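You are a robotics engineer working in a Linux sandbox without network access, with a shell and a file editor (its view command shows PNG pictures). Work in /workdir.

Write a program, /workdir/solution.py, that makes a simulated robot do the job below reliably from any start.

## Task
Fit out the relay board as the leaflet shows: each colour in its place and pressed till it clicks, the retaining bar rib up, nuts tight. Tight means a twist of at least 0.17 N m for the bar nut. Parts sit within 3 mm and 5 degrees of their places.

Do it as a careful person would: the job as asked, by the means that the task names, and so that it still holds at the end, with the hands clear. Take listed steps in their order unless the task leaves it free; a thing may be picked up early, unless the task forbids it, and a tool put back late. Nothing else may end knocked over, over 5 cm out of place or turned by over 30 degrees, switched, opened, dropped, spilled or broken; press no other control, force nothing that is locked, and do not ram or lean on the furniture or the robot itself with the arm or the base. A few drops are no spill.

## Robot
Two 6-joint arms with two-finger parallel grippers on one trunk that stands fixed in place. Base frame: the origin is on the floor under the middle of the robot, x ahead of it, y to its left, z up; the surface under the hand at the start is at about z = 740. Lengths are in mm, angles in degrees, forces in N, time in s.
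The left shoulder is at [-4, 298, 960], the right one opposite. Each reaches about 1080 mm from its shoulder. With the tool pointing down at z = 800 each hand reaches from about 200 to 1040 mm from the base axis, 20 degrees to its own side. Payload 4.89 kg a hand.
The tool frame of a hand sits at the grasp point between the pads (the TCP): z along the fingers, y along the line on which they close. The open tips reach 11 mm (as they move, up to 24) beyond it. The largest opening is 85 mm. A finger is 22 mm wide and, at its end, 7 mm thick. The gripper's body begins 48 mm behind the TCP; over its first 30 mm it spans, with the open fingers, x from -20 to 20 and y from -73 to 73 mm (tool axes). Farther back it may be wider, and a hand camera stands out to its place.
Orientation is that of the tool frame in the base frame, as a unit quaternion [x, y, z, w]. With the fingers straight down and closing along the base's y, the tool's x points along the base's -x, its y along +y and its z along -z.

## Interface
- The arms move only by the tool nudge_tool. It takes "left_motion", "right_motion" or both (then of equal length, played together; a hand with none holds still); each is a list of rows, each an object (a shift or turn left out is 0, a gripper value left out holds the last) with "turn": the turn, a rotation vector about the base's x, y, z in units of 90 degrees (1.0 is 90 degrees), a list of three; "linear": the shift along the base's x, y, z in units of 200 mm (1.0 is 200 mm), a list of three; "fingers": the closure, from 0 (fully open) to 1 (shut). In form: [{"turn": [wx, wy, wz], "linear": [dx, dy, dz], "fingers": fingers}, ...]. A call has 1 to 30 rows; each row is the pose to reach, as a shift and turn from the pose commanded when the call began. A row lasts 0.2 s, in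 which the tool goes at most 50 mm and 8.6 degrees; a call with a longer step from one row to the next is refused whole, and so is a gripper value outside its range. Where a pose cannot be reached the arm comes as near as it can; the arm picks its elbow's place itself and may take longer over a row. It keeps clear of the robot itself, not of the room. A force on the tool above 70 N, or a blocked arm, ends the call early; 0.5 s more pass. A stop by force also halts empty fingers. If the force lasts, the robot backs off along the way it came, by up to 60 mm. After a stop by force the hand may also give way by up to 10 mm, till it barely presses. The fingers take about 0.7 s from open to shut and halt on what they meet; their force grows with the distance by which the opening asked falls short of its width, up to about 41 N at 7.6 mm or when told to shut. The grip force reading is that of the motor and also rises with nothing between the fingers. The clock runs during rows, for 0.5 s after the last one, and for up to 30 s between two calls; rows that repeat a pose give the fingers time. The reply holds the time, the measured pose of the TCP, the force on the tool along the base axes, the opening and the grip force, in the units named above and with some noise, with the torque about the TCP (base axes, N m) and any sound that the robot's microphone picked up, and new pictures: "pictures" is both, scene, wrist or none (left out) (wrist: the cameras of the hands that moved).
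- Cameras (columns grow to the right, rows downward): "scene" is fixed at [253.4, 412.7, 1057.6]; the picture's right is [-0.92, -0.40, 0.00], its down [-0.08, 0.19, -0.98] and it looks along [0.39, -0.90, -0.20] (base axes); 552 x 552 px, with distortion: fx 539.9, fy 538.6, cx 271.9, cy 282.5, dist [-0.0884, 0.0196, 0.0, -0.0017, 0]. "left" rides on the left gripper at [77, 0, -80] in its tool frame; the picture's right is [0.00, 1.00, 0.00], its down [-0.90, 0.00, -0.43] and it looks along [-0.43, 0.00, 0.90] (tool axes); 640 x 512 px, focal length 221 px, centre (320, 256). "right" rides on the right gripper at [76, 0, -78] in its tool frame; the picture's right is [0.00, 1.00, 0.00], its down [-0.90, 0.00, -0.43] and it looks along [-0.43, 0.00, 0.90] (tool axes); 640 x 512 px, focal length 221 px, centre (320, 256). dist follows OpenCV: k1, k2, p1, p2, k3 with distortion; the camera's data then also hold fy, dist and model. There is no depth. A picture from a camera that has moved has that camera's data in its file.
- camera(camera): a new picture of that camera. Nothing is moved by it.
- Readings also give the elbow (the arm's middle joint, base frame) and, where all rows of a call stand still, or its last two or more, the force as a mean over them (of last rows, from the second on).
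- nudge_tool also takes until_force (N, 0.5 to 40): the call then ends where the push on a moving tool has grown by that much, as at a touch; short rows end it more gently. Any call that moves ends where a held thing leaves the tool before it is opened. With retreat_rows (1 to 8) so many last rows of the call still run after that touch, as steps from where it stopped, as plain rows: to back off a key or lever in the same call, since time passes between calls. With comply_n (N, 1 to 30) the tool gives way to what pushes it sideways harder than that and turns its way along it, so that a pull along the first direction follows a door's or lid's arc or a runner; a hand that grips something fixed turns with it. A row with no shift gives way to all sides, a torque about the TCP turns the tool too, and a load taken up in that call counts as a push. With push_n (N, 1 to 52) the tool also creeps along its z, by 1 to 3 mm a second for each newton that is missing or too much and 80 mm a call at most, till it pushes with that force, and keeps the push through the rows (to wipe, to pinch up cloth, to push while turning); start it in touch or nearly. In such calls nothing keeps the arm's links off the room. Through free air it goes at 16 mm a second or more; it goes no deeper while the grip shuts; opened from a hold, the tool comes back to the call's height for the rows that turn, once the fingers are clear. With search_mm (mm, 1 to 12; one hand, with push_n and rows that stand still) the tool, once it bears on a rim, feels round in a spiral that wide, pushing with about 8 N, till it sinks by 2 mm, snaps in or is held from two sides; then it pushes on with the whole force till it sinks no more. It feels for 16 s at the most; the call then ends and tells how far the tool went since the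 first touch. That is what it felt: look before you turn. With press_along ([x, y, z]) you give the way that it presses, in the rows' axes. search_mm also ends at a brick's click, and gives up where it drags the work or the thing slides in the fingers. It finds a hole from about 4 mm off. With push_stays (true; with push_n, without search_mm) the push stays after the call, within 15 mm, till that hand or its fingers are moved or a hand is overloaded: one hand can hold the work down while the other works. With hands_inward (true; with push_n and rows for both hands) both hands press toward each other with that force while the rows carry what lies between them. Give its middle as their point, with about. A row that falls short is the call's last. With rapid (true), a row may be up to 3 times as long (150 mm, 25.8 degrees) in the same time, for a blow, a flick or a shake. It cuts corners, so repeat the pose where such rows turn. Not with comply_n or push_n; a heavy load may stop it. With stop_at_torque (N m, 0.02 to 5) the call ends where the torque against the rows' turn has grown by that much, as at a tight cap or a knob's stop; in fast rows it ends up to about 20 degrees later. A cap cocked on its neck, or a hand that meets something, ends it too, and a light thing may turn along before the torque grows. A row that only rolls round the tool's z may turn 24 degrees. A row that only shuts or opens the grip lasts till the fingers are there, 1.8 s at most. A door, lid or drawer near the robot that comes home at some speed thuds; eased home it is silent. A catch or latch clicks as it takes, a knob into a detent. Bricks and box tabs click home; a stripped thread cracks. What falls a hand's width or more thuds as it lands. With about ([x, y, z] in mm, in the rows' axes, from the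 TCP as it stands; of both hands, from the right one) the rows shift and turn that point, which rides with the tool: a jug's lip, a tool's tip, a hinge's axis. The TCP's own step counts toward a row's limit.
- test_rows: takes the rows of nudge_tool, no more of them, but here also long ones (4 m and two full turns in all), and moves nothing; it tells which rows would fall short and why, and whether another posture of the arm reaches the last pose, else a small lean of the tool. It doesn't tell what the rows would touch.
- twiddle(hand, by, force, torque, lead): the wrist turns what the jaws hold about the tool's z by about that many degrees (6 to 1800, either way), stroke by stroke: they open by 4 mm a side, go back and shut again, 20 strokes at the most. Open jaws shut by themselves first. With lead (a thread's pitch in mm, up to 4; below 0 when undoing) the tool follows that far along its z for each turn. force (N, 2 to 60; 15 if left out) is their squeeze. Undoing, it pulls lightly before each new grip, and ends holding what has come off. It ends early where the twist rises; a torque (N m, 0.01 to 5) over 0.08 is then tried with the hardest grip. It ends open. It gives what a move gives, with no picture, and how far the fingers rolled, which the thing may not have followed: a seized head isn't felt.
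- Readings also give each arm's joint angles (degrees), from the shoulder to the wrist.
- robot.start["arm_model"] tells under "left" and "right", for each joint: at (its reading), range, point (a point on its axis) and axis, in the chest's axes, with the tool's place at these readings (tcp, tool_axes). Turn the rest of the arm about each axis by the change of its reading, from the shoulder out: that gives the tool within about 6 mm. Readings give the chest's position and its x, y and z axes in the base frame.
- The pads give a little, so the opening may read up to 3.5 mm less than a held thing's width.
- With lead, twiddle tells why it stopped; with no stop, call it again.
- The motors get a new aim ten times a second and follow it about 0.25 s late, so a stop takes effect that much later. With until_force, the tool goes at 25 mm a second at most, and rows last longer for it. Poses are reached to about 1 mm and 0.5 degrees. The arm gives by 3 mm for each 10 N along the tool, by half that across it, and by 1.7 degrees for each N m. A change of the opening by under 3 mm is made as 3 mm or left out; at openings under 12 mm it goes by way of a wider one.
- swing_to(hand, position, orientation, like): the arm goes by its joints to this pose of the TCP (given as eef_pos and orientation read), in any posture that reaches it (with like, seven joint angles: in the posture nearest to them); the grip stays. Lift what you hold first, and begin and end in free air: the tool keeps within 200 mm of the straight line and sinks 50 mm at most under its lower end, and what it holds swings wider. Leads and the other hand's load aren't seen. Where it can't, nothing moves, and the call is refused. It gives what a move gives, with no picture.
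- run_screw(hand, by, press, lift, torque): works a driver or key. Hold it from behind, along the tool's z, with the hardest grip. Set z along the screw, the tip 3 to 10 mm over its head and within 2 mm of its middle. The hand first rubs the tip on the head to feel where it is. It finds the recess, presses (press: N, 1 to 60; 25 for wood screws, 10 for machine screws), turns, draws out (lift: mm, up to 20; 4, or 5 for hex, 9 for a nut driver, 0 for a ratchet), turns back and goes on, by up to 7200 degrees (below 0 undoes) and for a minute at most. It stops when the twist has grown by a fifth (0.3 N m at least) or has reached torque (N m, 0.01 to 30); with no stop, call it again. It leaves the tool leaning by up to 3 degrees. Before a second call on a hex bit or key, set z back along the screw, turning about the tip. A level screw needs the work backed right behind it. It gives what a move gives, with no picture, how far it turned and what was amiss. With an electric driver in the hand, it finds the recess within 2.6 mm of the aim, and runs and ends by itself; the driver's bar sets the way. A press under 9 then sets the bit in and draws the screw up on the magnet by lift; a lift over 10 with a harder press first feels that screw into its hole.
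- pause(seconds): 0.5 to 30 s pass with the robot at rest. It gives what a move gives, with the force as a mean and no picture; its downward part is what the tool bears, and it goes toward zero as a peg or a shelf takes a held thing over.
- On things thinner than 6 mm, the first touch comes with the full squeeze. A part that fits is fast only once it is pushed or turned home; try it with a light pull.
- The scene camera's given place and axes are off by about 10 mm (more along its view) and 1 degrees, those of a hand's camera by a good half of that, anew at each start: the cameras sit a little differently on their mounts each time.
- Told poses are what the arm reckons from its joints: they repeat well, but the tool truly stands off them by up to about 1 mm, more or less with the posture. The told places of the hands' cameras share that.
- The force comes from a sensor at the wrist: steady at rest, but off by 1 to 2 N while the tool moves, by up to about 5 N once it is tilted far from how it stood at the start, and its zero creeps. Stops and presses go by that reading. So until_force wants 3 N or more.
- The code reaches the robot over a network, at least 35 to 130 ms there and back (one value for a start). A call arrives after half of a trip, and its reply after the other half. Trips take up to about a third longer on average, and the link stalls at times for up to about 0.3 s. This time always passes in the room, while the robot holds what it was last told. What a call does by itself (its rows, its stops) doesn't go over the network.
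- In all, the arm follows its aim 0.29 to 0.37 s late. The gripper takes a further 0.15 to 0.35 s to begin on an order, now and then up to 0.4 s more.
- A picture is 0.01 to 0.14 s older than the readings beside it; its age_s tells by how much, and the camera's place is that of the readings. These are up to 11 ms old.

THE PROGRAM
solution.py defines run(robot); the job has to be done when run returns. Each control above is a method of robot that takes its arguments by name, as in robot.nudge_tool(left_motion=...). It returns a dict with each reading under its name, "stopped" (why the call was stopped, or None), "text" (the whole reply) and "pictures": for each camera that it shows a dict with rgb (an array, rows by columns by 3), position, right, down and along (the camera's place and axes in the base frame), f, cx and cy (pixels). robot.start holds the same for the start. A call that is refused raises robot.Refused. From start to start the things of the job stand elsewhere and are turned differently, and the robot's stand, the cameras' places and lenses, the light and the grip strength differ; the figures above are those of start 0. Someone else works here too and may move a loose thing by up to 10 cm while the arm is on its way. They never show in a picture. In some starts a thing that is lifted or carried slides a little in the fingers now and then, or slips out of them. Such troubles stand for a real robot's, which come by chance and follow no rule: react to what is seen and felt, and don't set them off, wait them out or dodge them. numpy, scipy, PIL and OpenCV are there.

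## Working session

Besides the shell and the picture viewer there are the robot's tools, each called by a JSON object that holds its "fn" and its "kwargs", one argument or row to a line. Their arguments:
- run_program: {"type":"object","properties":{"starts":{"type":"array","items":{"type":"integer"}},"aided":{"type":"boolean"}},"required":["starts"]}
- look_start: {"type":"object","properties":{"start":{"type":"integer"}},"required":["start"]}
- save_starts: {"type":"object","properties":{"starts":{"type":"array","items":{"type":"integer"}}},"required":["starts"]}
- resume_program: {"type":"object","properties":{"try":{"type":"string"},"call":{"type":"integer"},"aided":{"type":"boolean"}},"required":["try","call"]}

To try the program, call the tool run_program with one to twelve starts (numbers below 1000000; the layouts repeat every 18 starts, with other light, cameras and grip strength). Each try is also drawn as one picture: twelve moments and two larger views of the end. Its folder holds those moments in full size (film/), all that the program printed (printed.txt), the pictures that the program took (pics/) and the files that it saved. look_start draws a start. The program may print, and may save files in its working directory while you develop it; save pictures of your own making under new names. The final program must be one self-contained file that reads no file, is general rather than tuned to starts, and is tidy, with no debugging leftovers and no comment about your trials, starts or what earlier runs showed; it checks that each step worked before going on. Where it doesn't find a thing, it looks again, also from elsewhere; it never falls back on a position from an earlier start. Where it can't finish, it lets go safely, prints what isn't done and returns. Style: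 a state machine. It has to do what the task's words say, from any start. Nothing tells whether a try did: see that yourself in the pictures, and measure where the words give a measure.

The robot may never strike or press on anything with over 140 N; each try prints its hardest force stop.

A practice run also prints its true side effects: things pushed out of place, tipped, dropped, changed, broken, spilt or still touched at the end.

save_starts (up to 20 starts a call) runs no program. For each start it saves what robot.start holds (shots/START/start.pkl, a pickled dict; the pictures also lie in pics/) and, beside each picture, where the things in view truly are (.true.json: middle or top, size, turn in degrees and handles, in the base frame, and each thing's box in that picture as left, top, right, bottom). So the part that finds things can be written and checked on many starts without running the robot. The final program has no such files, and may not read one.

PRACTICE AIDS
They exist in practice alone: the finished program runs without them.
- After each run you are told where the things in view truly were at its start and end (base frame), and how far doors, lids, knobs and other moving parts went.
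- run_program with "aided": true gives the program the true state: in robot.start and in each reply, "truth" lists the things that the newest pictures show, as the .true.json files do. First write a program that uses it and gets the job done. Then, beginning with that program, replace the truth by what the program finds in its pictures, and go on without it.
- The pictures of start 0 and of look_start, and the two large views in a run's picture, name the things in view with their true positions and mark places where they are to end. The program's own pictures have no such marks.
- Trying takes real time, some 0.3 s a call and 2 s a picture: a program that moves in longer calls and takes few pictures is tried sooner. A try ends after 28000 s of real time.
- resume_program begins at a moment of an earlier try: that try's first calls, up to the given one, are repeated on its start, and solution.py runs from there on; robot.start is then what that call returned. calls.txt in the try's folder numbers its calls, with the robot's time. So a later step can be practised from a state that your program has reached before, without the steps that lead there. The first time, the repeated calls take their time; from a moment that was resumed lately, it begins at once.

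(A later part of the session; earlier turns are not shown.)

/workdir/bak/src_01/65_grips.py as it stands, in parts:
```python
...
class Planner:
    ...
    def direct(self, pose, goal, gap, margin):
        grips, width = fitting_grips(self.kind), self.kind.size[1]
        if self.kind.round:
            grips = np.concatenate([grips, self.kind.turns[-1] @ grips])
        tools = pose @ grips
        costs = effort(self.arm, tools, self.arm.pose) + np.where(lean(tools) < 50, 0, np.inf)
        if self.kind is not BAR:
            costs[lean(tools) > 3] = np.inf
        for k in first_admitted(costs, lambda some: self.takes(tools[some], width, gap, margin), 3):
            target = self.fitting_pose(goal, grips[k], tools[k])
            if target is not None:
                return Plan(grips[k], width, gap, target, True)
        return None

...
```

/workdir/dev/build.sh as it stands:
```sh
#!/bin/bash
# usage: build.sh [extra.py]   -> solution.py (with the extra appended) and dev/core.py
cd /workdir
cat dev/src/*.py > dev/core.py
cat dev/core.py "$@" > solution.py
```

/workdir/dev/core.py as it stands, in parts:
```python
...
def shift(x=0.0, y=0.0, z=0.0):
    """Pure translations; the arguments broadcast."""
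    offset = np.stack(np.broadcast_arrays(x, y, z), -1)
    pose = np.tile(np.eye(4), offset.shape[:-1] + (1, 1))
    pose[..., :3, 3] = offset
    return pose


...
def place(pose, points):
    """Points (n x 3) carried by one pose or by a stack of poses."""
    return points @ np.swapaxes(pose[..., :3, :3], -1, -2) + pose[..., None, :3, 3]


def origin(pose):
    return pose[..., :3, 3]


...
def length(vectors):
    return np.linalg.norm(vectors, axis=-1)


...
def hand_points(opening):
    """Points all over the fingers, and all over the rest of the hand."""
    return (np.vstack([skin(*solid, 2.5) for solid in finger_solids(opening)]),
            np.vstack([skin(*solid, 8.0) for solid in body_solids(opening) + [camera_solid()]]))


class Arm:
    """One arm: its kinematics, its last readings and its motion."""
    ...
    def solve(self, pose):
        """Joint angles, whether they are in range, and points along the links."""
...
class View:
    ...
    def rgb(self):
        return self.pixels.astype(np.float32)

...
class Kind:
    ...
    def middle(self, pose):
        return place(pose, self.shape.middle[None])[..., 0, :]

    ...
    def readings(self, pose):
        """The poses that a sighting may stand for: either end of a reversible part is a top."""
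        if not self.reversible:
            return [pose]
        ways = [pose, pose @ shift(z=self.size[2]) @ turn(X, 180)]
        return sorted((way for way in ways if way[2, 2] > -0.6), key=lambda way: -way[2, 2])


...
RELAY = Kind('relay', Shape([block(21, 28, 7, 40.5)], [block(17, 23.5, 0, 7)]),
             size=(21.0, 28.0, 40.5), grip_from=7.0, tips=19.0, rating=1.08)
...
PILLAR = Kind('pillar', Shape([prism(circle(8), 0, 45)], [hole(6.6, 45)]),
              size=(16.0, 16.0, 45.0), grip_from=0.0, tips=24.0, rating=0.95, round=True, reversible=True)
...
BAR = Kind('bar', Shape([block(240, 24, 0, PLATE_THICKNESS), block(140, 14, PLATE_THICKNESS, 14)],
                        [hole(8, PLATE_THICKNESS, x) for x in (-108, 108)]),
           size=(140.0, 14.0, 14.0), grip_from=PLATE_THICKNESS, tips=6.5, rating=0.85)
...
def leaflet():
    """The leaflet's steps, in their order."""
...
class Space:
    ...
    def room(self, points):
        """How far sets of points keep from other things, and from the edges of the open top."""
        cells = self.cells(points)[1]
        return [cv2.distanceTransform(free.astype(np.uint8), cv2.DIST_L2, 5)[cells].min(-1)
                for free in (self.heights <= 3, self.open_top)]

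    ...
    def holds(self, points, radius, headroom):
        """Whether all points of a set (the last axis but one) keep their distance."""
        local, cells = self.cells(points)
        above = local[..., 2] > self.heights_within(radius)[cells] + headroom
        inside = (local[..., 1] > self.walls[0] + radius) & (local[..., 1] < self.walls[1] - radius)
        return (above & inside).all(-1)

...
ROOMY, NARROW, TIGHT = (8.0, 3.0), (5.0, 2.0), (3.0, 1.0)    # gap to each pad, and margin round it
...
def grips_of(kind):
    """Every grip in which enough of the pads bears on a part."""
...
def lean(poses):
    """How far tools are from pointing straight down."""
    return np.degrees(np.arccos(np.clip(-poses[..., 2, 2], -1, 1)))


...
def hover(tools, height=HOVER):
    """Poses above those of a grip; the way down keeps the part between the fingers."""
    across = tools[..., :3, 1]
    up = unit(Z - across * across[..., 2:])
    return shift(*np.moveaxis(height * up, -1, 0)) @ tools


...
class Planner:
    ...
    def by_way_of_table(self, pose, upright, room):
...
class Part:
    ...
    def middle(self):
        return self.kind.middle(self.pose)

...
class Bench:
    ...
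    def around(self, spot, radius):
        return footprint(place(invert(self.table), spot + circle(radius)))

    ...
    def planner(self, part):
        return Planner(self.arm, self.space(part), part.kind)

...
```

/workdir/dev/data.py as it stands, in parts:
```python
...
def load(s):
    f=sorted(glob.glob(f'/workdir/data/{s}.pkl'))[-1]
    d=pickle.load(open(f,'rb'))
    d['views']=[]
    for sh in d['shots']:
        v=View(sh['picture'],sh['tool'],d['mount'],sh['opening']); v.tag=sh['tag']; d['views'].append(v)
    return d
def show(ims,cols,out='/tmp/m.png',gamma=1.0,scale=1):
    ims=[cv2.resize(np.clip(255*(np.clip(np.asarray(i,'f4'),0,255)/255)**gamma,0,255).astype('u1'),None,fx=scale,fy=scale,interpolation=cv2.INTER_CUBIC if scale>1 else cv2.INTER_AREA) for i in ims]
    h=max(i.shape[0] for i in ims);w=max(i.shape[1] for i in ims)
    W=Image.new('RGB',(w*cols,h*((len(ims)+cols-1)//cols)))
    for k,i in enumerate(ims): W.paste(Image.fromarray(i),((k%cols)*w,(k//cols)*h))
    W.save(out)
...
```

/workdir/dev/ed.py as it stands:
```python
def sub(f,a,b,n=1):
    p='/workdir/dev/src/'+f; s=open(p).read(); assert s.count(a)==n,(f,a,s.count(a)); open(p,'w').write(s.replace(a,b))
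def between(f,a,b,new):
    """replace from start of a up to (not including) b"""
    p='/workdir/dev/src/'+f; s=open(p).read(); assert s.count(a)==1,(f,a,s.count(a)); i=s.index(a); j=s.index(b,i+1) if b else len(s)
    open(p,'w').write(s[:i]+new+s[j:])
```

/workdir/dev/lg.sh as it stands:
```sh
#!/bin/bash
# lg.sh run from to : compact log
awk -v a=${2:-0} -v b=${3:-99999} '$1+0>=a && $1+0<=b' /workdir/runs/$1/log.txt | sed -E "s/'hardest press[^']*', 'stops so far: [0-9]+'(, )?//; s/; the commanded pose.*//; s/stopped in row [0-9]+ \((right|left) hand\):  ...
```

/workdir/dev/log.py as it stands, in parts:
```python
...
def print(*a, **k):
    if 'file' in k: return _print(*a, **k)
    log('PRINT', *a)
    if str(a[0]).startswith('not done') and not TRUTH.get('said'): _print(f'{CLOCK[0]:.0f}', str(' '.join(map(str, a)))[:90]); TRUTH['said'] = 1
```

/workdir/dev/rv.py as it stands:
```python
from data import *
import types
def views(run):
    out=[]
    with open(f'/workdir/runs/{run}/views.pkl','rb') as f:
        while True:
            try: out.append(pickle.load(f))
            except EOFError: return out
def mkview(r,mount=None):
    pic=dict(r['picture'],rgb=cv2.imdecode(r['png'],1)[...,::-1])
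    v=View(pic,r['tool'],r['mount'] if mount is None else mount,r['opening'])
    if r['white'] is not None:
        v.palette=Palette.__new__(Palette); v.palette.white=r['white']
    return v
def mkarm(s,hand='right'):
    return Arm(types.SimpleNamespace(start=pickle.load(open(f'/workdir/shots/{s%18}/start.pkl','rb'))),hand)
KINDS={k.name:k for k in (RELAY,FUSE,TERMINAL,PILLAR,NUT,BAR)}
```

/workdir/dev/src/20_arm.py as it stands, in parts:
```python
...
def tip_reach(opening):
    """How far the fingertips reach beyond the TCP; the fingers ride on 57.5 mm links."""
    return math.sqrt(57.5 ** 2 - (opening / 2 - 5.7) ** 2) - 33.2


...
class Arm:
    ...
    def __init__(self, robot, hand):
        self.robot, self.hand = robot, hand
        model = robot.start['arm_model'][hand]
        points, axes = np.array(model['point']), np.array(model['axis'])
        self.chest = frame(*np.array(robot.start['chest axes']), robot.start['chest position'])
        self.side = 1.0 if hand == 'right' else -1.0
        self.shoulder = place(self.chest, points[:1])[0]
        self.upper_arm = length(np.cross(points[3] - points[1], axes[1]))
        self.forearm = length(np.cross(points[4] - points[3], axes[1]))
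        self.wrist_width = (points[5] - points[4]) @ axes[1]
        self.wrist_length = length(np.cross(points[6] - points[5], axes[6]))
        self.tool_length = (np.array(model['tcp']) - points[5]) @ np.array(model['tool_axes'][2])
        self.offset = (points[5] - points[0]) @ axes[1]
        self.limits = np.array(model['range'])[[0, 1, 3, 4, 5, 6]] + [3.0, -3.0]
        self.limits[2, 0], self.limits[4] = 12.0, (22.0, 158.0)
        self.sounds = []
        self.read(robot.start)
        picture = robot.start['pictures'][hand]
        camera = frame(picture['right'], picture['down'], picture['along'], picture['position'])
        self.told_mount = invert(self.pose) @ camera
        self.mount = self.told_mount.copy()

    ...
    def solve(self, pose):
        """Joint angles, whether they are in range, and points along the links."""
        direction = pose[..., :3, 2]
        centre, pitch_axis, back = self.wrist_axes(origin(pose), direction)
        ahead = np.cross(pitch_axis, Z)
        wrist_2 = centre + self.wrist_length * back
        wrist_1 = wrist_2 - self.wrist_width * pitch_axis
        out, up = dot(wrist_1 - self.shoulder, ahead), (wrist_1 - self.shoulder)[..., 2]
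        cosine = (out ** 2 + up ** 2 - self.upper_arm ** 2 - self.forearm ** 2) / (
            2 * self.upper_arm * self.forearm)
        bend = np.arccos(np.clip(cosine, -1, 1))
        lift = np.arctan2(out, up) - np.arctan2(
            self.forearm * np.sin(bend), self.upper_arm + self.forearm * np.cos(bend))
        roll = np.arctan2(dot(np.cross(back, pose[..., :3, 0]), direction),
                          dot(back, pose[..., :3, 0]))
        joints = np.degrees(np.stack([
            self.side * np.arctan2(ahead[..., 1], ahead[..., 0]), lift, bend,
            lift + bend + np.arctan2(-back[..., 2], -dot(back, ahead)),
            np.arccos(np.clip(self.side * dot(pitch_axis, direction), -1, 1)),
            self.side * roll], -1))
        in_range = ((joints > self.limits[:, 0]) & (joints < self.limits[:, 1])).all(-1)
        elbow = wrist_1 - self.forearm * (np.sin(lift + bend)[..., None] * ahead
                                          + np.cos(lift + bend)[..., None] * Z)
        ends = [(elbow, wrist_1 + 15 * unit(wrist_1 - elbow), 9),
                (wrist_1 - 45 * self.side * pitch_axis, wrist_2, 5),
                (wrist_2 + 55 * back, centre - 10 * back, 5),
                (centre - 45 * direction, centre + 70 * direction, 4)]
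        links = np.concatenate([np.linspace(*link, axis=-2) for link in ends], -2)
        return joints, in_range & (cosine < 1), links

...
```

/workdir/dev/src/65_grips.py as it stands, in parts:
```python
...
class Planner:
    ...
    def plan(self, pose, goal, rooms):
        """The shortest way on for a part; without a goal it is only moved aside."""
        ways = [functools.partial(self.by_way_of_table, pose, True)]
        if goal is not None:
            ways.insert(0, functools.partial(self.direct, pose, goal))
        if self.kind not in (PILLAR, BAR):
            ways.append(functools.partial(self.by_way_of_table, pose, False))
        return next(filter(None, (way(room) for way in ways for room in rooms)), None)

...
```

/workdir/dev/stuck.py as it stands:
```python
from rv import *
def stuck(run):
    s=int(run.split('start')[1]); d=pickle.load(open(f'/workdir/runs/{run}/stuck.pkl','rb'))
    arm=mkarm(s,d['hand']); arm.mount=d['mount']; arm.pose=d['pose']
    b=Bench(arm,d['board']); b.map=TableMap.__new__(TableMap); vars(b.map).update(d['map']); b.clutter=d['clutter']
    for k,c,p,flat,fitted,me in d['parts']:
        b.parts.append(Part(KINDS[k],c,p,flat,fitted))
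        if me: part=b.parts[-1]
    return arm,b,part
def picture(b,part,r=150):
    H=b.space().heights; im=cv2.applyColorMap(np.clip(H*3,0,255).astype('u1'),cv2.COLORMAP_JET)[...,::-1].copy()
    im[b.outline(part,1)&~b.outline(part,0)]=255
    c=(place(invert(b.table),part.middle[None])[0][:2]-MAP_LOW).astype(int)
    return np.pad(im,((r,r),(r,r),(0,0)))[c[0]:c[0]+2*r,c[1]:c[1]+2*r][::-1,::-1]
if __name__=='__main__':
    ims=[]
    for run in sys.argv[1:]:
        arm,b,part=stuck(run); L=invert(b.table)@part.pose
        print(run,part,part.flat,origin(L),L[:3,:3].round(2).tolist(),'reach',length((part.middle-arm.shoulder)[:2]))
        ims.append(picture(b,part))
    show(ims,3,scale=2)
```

```bash
cd /workdir; cat > dev/t14.py <<'EOF'
from stuck import *
arm,b,part=stuck('017_start113')
P=b.planner(part); S=P.space
def takes(tools,width,room):
    print('lean',np.unique(lean(tools).round()),'n',len(tools))
    for op in (width+16,width):
        f,body=hand_points(round(op)); _,good,links=arm.solve(tools)
        print(op,good.sum(),S.holds(links,48,52).sum(),S.holds(place(tools,body),7,6).sum(),S.holds(place(tools,f),3,1.4).sum(), 'lowest',(place(tools,f)[...,2].min(1)-S.level).round(1)[:10])
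    return np.zeros(len(tools),bool)
P.takes=takes
for pose in PILLAR.readings(part.pose):
    P.by_way_of_table(pose,True,ROOMY)
print(S.heights[b.around(part.middle,40)].max())
EOF
dev/py dev/t14.py
```

```text
lean [20. 25. 30. 35. 40. 45. 50. 55. 60. 65.] n 54
32.0 54 0 54 54 lowest [3.1 3.1 3.  4.  3.2 3.  3.8 3.1 3.2 3.1]
16.0 54 0 54 54 lowest [2.3 2.5 2.3 3.2 2.4 2.3 3.  2.3 2.4 2.3]
lean [20. 25. 30. 35. 40. 45. 50. 55. 60. 65.] n 54
32.0 54 44 0 54 lowest [3.1 4.  3.2 3.  3.8 3.1 3.2 3.3 3.9 3.4]
16.0 54 44 0 54 lowest [2.3 3.2 2.4 2.3 3.  2.3 2.5 2.5 3.  2.6]
0
```

```bash
cd /workdir; grep -an "fit metal bar" runs/017_start117/log.txt; cat > dev/t10.py <<'EOF'
from rv import *
R=views('017_start117')
last=None
for r in R:
    ts=[(t['name'][:9],t['centre'],t['tilt'],t['foot_top_z']) for t in r['truth'] if t['name'].startswith(('retaining','pillar'))]
    if r['n']>92 and r['n']<116 and ts!=last: print(r['n'],round(r['clock']),r['state'],ts); last=ts
EOF
dev/py dev/t10.py | cut -c1-260; dev/lg.sh 017_start117 1080 1330
```

```text
333: 1235.6 fit metal bar off [ 0.6  0.3 -5.3] [0.0s #378]
93 1044 carry [('retaining', [598.0, -454.0, 753.0], 39, [740.0, 766.0]), ('pillar', [791.0, -601.0, 762.0], 0, [740.0, 785.0]), ('pillar', [672.0, -204.0, 859.0], 179, [836.0, 881.0])]
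94 1074 check [('retaining', [598.0, -454.0, 753.0], 39, [740.0, 766.0]), ('pillar', [791.0, -601.0, 762.0], 0, [740.0, 785.0]), ('pillar', [673.0, -202.0, 776.0], 180, [754.0, 799.0])]
96 1094 carry [('retaining', [598.0, -454.0, 753.0], 39, [740.0, 766.0]), ('pillar', [690.0, -571.0, 811.0], 0, [788.0, 833.0]), ('pillar', [673.0, -202.0, 776.0], 180, [754.0, 799.0])]
97 1108 approach [('retaining', [598.0, -454.0, 753.0], 39, [740.0, 766.0]), ('pillar', [689.0, -571.0, 762.0], 0, [740.0, 785.0]), ('pillar', [673.0, -202.0, 776.0], 180, [754.0, 799.0])]
98 1121 carry [('retaining', [598.0, -454.0, 753.0], 39, [740.0, 766.0]), ('pillar', [673.0, -419.0, 858.0], 0, [836.0, 881.0]), ('pillar', [673.0, -202.0, 776.0], 180, [754.0, 799.0])]
99 1137 check [('retaining', [598.0, -454.0, 753.0], 39, [740.0, 766.0]), ('pillar', [672.0, -419.0, 776.0], 0, [754.0, 799.0]), ('pillar', [673.0, -202.0, 776.0], 180, [754.0, 799.0])]
104 1179 carry [('retaining', [610.0, -551.0, 796.0], 5, [786.0, 805.0]), ('pillar', [672.0, -419.0, 776.0], 0, [754.0, 799.0]), ('pillar', [673.0, -202.0, 776.0], 180, [754.0, 799.0])]
105 1193 study [('retaining', [610.0, -551.0, 747.0], 0, [740.0, 754.0]), ('pillar', [672.0, -419.0, 776.0], 0, [754.0, 799.0]), ('pillar', [673.0, -202.0, 776.0], 180, [754.0, 799.0])]
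109 1226 carry [('retaining', [673.0, -311.0, 854.0], 1, [846.0, 862.0]), ('pillar', [672.0, -419.0, 776.0], 0, [754.0, 799.0]), ('pillar', [673.0, -202.0, 776.0], 180, [754.0, 799.0])]
110 1240 check [('retaining', [673.0, -311.0, 811.0], 0, [804.0, 818.0]), ('pillar', [672.0, -419.0, 776.0], 0, [754.0, 799.0]), ('pillar', [673.0, -202.0, 776.0], 180, [754.0, 799.0])]
 1080.3 refine approach pillar v95 1.17 shift [1 -0.2 0] turn [0 0 0] err [-0 0.3 0.9]
 1093.7 refine carry pillar v96 1.05 shift [1.3 -0 -0.6] turn [0 -0.5 0] err [-0.9 1 0.3]
 1102.1  [688.7 -570.2 772] op 15.9 F [0.7, -0.4, 0.7] ["TOUCH
 1105.7 choose white pillar at [60 -260 23] up 1.0 w16 gap8 lean 0>0 FINAL #341
 1108.1 refine approach pillar v97 1.18 shift [-0.6 0.2 0] turn [0 0 0] err [0 -0 0.9]
 1120.6 refine carry pillar v98 1.14 shift [1.3 0 -1.4] turn [-0 -0.7 -0] err [-1.4 0.6 2.2]
 1126.2  [672.5 -418.8 864.2] op 15.9 F [0.1, 0.3, 0.2] ["TOUCH
 1132.7  [671.5 -418.5 802.6] op 15.9 F [-0.2, -0.1, 1.2] ['went: [-0.7, 0.4, -50.4]', 'SANK
 1132.7 fit white pillar off [1.1 -0 0.2] #350
 1136.7 refine check pillar v99 0.98 shift [-0.5 0.5 0] turn [0 0 0] err [-0.3 0.3 0.9]
 1150.7 fit_bar metal bar v100 0.87 at [-31.5 -142.2 12.3] z-row [-0.0, 0.52, 0.85] err [0.4 0.8 -0.4]
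 1150.7 study flat False #355
 1150.7 choose metal bar at [-32 -142 12] up 0.9 w14 gap8 lean 33>10 to [-20 -240] up 1 #355
 1160.5 refine approach bar v103 0.90 shift [-0.1 0.1 -0] turn [0.3 0 0.1] err [0.4 0.9 -0.3]
 1178.8 refine carry bar v104 0.93 shift [-0.4 0 10.6] turn [-0 -5.2 -0] err [-1.6 1.5 -10.8]
 1186.7  [613.3 -553.3 774.7] op 14.0 F [0.3, -0.5, -0.3] ["TOUCH
 1204.8 fit_bar metal bar v105 1.14 at [-20.4 -239.6 7.1] z-row [0.0, 0.0, 1.0] err [-0.7 0.4 0.4]
 1204.8 study flat False #369
 1204.8 choose metal bar at [-20 -240 7] up 1.0 w14 gap8 lean 0>0 FINAL #369
 1211.5 refine approach bar v108 1.14 shift [-0.4 0.1 0.1] turn [0.3 -0 0] err [-0.4 0.1 0.5]
 1226.1 refine carry bar v109 1.18 shift [-0.7 0 1.3] turn [0 0.6 -0] err [-0.1 -0.7 -0.4]
 1232.2  [672.5 -311.3 847.3] op 14.0 F [0.5, 0.0, 1.7] ["TOUCH
 1235.6  [672.8 -310.5 835] op 14.0 F [0.2, 0.1, 1.9] ['went: [0.2, 1.1, -12.2]', 'SANK
 1235.6 fit metal bar off [0.6 0.3 -5.3] #378
 1239.7 refine check bar v110 1.13 shift [0.1 1.7 0] turn [0 0 0] err [-0.4 1.5 -4.7]
 1239.7 choose black nut at [116 -202 8] up 1.0 w24 gap8 lean 0>0 FINAL #380
 1243.0 refine approach nut v111 1.05 shift [-0 0.9 0] turn [0 0 0] err [-0.8 0.2 0.4]
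 1258.0 DROP black nut at [42.4 107.6 139.8]
 1272.5 find_stray black nut v112 0.87 at [169.2 18.5 12.2] z-row [1.0, -0.0, -0.0] err [-0.5 0.9 0.6]
 1290.1 fit_flat black nut v115 0.92 at [169.5 17.5 12.2] z-row [1.0, 0.0, 0.0] err [-0.2 -0 0.6]
 1290.1 fit_freely black nut v115 0.92 at [169.5 17.5 12.2] z-row [1.0, -0.0, -0.0] err [-0.2 -0.1 0.6]
 1290.1 study flat True #393
 1290.1 choose black nut at [169 18 12] up 0.0 w24 gap8 lean 30>60 to [40 220] up 1 #393
 1298.4 refine approach nut v118 0.83 shift [0.2 0.1 0] turn [0 0 -1.3] err [0 0.1 0.6]
 1315.3 refine carry nut v119 1.15 shift [-0.8 0 -0.6] turn [-0 12.8 -0] err [-1.5 0.9 -0.1]
 1323.2  [655.8 -82.2 765.4] op 23.2 F [0.5, -1.2, 0.2] ["TOUCH
 1326.8 choose black nut at [40 220 8] up 1.0 w24 gap8 lean 0>0 FINAL #404
```

```bash
cd /workdir; cat > dev/t10.py <<'EOF'
from rv import *
R=views('017_start117')
for n in (110,R[-1]['n']):
  for t in R[n]['truth']:
    if 'foot_top_z' in t and t['foot_top_z'][1]>790: print(n,t['name'],t['centre'],t['yaw'],t.get('tilt'),t['foot_top_z'])
show([mkview(R[n]).rgb[100:500,120:520] for n in (110,112,113,114,121,R[-1]['n'])],3,gamma=.8)
EOF
dev/py dev/t10.py
```

```text
110 retaining bar [673.0, -311.0, 811.0] 90.0 0 [804.0, 818.0]
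110 pillar [672.0, -419.0, 776.0] -175.0 0 [754.0, 799.0]
110 pillar [673.0, -202.0, 776.0] -112.0 180 [754.0, 799.0]
110 orange relay [672.0, -238.0, 774.0] 91.0 1 [754.0, 795.0]
110 blue relay [672.0, -334.0, 774.0] 90.0 0 [754.0, 795.0]
110 blue relay [672.0, -286.0, 774.0] 90.0 0 [754.0, 795.0]
110 orange relay [672.0, -382.0, 774.0] -90.0 0 [754.0, 795.0]
140 retaining bar [672.0, -310.0, 806.0] 90.0 0 [799.0, 813.0]
140 pillar [672.0, -419.0, 776.0] -174.0 0 [754.0, 799.0]
140 pillar [672.0, -202.0, 776.0] -113.0 180 [754.0, 799.0]
140 orange relay [672.0, -238.0, 774.0] 91.0 1 [754.0, 795.0]
140 blue relay [672.0, -334.0, 774.0] 90.0 0 [754.0, 795.0]
140 blue relay [672.0, -286.0, 774.0] 90.0 0 [754.0, 795.0]
140 orange relay [672.0, -382.0, 774.0] -90.0 0 [754.0, 795.0]
140 bar nut [672.0, -202.0, 812.0] 138.0 180 [804.0, 820.0]
```

View /tmp/m.png

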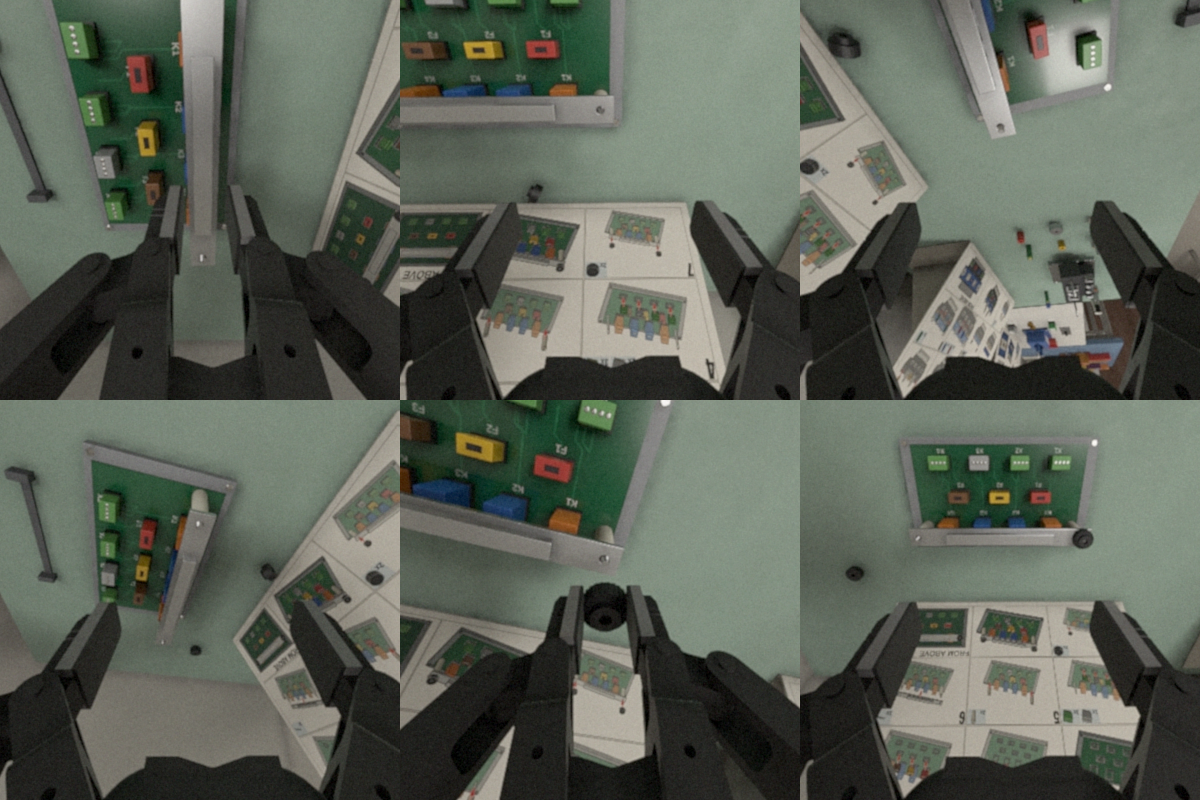

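```bash
cd /workdir; grep -a "RAISED" runs/017_start*/log.txt | grep -av "dropped on" | sed -E "s/runs.017_start//; s/.log.txt: */ /; s/RAISED Trouble//; s/call [0-9]+//" | awk '{k=$1" "$3; $2=""; c[$0]++} END{for(x in c) print c[x], x}' | sort -k2 | cut -c1-110; dev/lg.sh 017_start113 150 800 | grep -a "choose\|RAISED\|study\|find_\|make_room\|DROP" | cut -c1-130 | head -30
```

```text
7 109  make_room ('there is no way to take the metal bar')
5 111  approach ('the blue relay is not where it was')
7 111  tighten ('the nut did not seat')
1 113  approach ('the yellow fuse is not where it was')
2 113  make_room ('there is no way to take the blue relay')
8 113  make_room ('there is no way to take the white pillar')
7 117  tighten ('the nut did not seat')
6 123  approach ('the blue relay is not where it was')
1 123  approach ('the red fuse is not where it was')
1 123  study ('the blue relay is not where it seemed to be')
1 123  take ('the fingers shut to 0 mm, not on the blue relay')
1 123  take ('the fingers shut to 28 mm, not on the black nut')
1 124  take ('the fingers shut to 0 mm, not on the red fuse')
1 125  approach ('the blue relay is not where it was')
7 125  fit ('the grey terminal in X3 did not go home')
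 178.0 choose blue relay at [-100 200 20] up 1.0 w28 gap8 lean 0>0 FINAL #54
 215.4 choose blue relay at [199 281 10] up 0.0 w41 gap8 lean 50>50 to [120 300] up 0 #65
 240.7 study flat True #70
 240.7 choose blue relay at [200 282 10] up 0.0 w41 gap8 lean 50>50 to [120 300] up 0 #70
 254.1 make_room RAISED Trouble('there is no way to take the blue relay') call 72
 275.3 find_stray blue relay v34 1.33 at [199.4 282.1 10.8] z-row [1.0, 0.02, 0.0] err [-1.1 0.2 0.2]
 292.5 study flat True #81
 292.5 choose blue relay at [200 282 10] up 0.0 w41 gap8 lean 50>50 to [120 300] up 0 #81
 305.9 make_room RAISED Trouble('there is no way to take the blue relay') call 83
 326.9 find_stray blue relay v41 1.33 at [199.3 282.1 10.8] z-row [1.0, 0.02, 0.0] err [-1.2 0.1 0.2]
 344.5 study flat True #92
 344.5 choose blue relay at [200 282 10] up 0.0 w41 gap8 lean 50>50 to [120 300] up 0 #92
 394.4 choose blue relay at [100 300 10] up 0.0 w28 gap8 lean 25>65 to [0 360] up 1 #105
 428.3 choose blue relay at [0 360 20] up 1.0 w28 gap8 lean 0>0 FINAL #115
 473.1 choose orange relay at [-46 278 10] up 0.0 w28 gap8 lean 30>60 to [-40 220] up 1 #126
 512.7 choose orange relay at [-40 220 20] up 1.0 w28 gap8 lean 0>0 FINAL #138
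 530.4 DROP orange relay at [41.8 -72.2 103.9]
 549.3 find_stray orange relay v57 1.21 at [-25.7 -69 27.8] z-row [0.98, 0.19, 0.06] err [0.1 -0.2 -0.8]
 567.2 study flat False #152
 567.2 choose orange relay at [-26 -69 28] up 0.0 w28 gap8 lean 14>0 to [-50 -218] up 0 #152
 602.3 choose orange relay at [-40 -200 10] up 0.0 w28 gap8 lean 40>50 to [-20 -200] up 1 #162
 634.3 choose orange relay at [-20 -200 20] up 1.0 w28 gap8 lean 0>0 FINAL #172
 673.5 choose red fuse at [44 214 6] up 0.0 w25 gap8 lean 25>65 to [-20 220] up 1 #183
 709.6 choose red fuse at [-20 220 13] up 1.0 w25 gap8 lean 0>0 FINAL #194
 752.1 choose yellow fuse at [-176 232 6] up 0.0 w25 gap8 lean 25>65 to [-100 180] up 1 #205
 755.7 approach RAISED Trouble('the yellow fuse is not where it was') call 206
 774.1 find_stray yellow fuse v76 1.30 at [-158.1 166.8 7.5] z-row [1.0, -0.03, -0.01] err [-1.5 0.5 0.9]
 794.8 study flat True #214
 794.8 choose yellow fuse at [-158 167 6] up 0.0 w25 gap8 lean 25>65 to [-100 180] up 1 #214
```

```bash
cd /workdir; cat > dev/t14.py <<'EOF'
from stuck import *
arm,b,_=stuck('017_start113')
R=views('017_start113')
for r in R[24:42]: print(r['n'],r['state'],round(r['clock']),end='; ')
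r=R[33]; print(r['state'])
b.parts=[Part(KINDS[k],c,p,flat,fitted) for k,c,p,flat,fitted,h in r['parts']]
part=min(b.parts,key=lambda p:length(p.middle-RELAY.middle(r['part'][2]))); arm.pose=r['tool']
print(part,part.middle,length((part.middle-arm.shoulder)[:2]),part.pose[:3,2])
P=b.planner(part); S=P.space; T=P.takes
def takes(tools,width,room):
    if length(origin(tools[0])-part.middle)<60:
        op=width+2*room[0]; f,body=hand_points(round(op)); _,good,links=arm.solve(tools); j=arm.solve(shift(z=35)@hover(tools))
        print(width,'lean',np.unique(lean(tools).round()),'n',len(tools),good.sum(),'links',S.holds(links,48,52).sum(),'body',S.holds(place(tools,body),7,6).sum(),'fingers',S.holds(place(tools,f),3,1.4).sum(),'hover',j[1].sum(),'all',T(tools,width,room).sum())
    return T(tools,width,room)
P.takes=takes
for up in (True,False): print(up,P.by_way_of_table(part.pose,up,ROOMY) is not None)
show([picture(b,part,200),mkview(R[30]).rgb,mkview(R[33]).rgb],3)
EOF
dev/py dev/t14.py
```

```text
24 approach 150; 25 carry 166; 26 approach 182; 27 carry 196; 28 check 215; 29 approach 221; 30 study 230; 31 study 234; 32 study 241; 33 approach 254; 34 search 267; 35 search 270; 36 search 275; 37 study 282; 38 study 286; 39 study 292; 40 approach 306; 41 search 319; approach
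blue relay [1029.21  -27.85  749.9 ] 1045.5327272885704 [0.25 0.97 0.  ]
True False
41.0 lean [50. 55.] n 3 3 links 1 body 3 fingers 3 hover 3 all 1
False True
```

View /tmp/m.png

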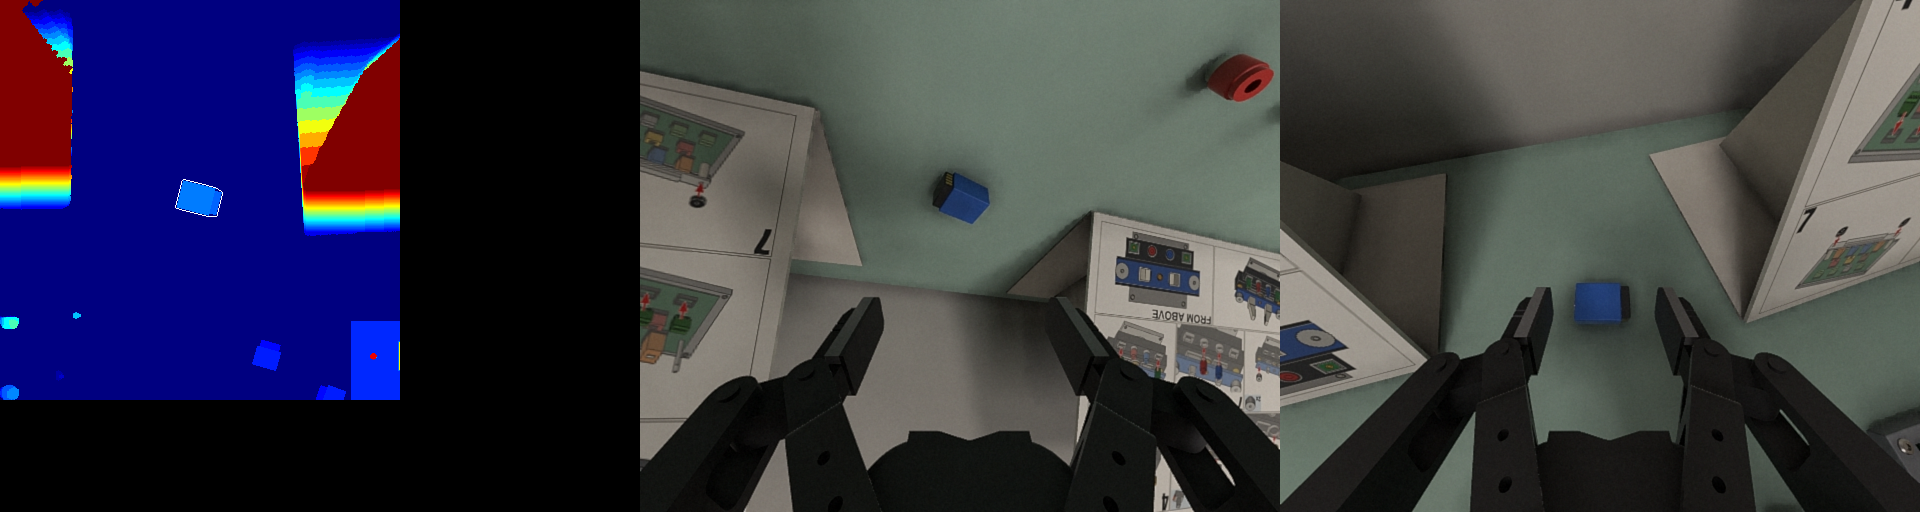

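```bash
cd /workdir; cat >> dev/t14.py <<'EOF'
g=grips_of(RELAY); tools=part.pose@g.poses
ok=(place(shift(z=-S.level)@part.pose,g.tips)[...,2].min(1)>2.2)&(g.widths>30)&(tools[:,0,2]>-0.01)
j,good,links=arm.solve(tools)
print(arm.limits,arm.upper_arm,arm.forearm,arm.wrist_width,arm.wrist_length,arm.tool_length,arm.offset,arm.shoulder)
for L in range(0,75,10):
  for s in (1,-1):
    m=ok&(abs(lean(tools)-L)<1)&(tools[:,0,0]*s>0)
    if m.any(): k=np.flatnonzero(m)[0]; print(L,s,m.sum(),good[m].sum(),S.holds(links[m],48,52).sum(),j[k],origin(tools[k]))
print(pickle.load(open('/workdir/shots/5/start.pkl','rb'))['arm_model']['right']['range'], Arm(types.SimpleNamespace(start=pickle.load(open('/workdir/shots/5/start.pkl','rb'))),'left').shoulder, origin(b.board))
EOF
dev/py dev/t14.py | tail -26
```

```text
True False
41.0 lean [50. 55.] n 3 3 links 1 body 3 fingers 3 hover 3 all 1
False True
[[-167.  167.]
 [ -92.  109.]
 [  12.  161.]
 [ -63.  270.]
 [  22.  158.]
 [-172.  172.]] 425.0180670222522 392.02004858298454 126.91937999999996 99.9995286807463 242.00819 133.9938 [  60.  -420.   959.9]
0 1 86 0 86 [  14.91   86.47    0.     86.47   90.   -150.79] [1020.48  -25.63  775.26]
0 -1 86 0 86 [14.43 86.52  0.   86.52 90.   28.72] [1037.93  -30.08  775.26]
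10 1 65 0 65 [  16.2    87.77    0.     96.41   95.06 -149.88] [1016.69  -24.66  771.34]
10 -1 65 0 65 [15.69 87.62  0.   96.3  94.98 29.61] [1033.86  -29.04  774.47]
20 1 56 0 56 [  17.56   89.49    0.    106.67  100.4  -149.72] [1012.94  -23.71  769.71]
20 -1 56 0 56 [ 17.02  89.17   0.   106.44 100.24  29.76] [1029.66  -27.97  774.93]
30 1 45 0 45 [  18.93   91.81    0.    117.59  105.9  -150.43] [1009.36  -22.8   767.36]
30 -1 45 0 45 [ 18.36  91.37   0.   117.29 105.65  29.04] [1025.92  -27.02  773.76]
40 1 39 0 39 [  20.18   94.56    0.    129.23  111.34 -152.25] [1008.33  -22.53  766.24]
40 -1 39 0 39 [ 19.68  94.07   0.   128.9  111.05  27.31] [1021.96  -26.01  772.81]
50 1 36 2 27 [  21.34   91.38   13.16  148.63  116.51 -155.26] [1007.03  -22.2   765.19]
50 -1 36 2 27 [ 20.9   97.22   0.   141.46 116.2   24.39] [1018.21  -25.05  771.17]
60 1 36 0 0 [  22.31   97.22    8.04  159.53  121.09 -159.62] [1006.24  -22.    763.58]
60 -1 36 0 0 [ 21.99 100.6    0.   154.99 120.84  20.16] [1013.96  -23.97  769.37]
70 1 43 0 0 [  23.15  104.57    0.    169.94  124.85 -165.32] [1003.38  -21.27  759.6 ]
70 -1 43 0 0 [ 22.83 104.03   0.   169.49 124.56  14.52] [1010.91  -23.19  766.35]
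[[-170.0, 170.0], [-95.0, 112.0], [0.0, 0.0], [2.0, 164.0], [-66.0, 273.0], [-170.0, 170.0], [-175.0, 175.0]] [ 60.  420.  959.9] [ 829.79 -310.14  753.4 ]
```

```bash
cd /workdir; cat > /tmp/e.py <<'EOF'
import sys; sys.path.insert(0,'/workdir/dev')
from ed import *
sub('20_arm.py',"(wrist_2 + 55 * back, centre - 10 * back, 5)","(wrist_2 + 30 * back, centre - 10 * back, 5)")
sub('20_arm.py',"self.limits[2, 0], self.limits[4] = 12.0, (22.0, 158.0)","self.limits[2, 0], self.limits[4] = 6.0, (22.0, 158.0)")
sub('65_grips.py',"if self.kind not in (PILLAR, BAR):","if self.kind is not BAR:")
EOF
python3 /tmp/e.py; dev/build.sh; cat > dev/t14.py <<'EOF'
from stuck import *
arm,b,part=stuck('017_start113')
for pose in PILLAR.readings(part.pose):
    p=b.planner(part).plan(pose,b.board@leaflet()[12].place,(ROOMY,)); print(p and (lean(pose@p.grip),lean(p.target@p.grip),p.target[2,2]))
R=views('017_start113'); r=R[33]
b.parts=[Part(KINDS[k],c,p,flat,fitted) for k,c,p,flat,fitted,h in r['parts']]
part=min(b.parts,key=lambda p:length(p.middle-RELAY.middle(r['part'][2]))); arm.pose=r['tool']
P=b.planner(part)
for d in (-3,0,2,4,6,8):
    pose=shift(.93*d,.37*d)@part.pose; p=P.by_way_of_table(pose,False,ROOMY)
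    print(d,p and (lean(pose@p.grip),arm.solve(pose@p.grip)[0][2],origin(p.grip),(p.grip@shift(z=tip_reach(41)))[:3,3]))
EOF
dev/py dev/t14.py
```

```text
(np.float64(0.0), np.float64(8.537736462515939e-07), np.float64(2.2204460492503128e-16))
(np.float64(0.0), np.float64(8.537736462515939e-07), np.float64(2.2204460492503128e-16))
-3 (np.float64(49.99999999999998), np.float64(12.225590466522197), array([ 15.02, -17.9 ,  20.25]), array([ 0.64, -0.77, 20.25]))
0 (np.float64(49.99999999999998), np.float64(7.309710515594308), array([ 15.02, -17.9 ,  20.25]), array([ 0.64, -0.77, 20.25]))
2 (np.float64(49.99999999999998), np.float64(9.395110862910922), array([ 14.65, -22.12,  20.25]), array([ 0.27, -4.99, 20.25]))
4 (np.float64(49.99999999999998), np.float64(6.726142178632963), array([ 15.29, -22.89,  20.25]), array([ 0.92, -5.76, 20.25]))
6 None
8 None
```

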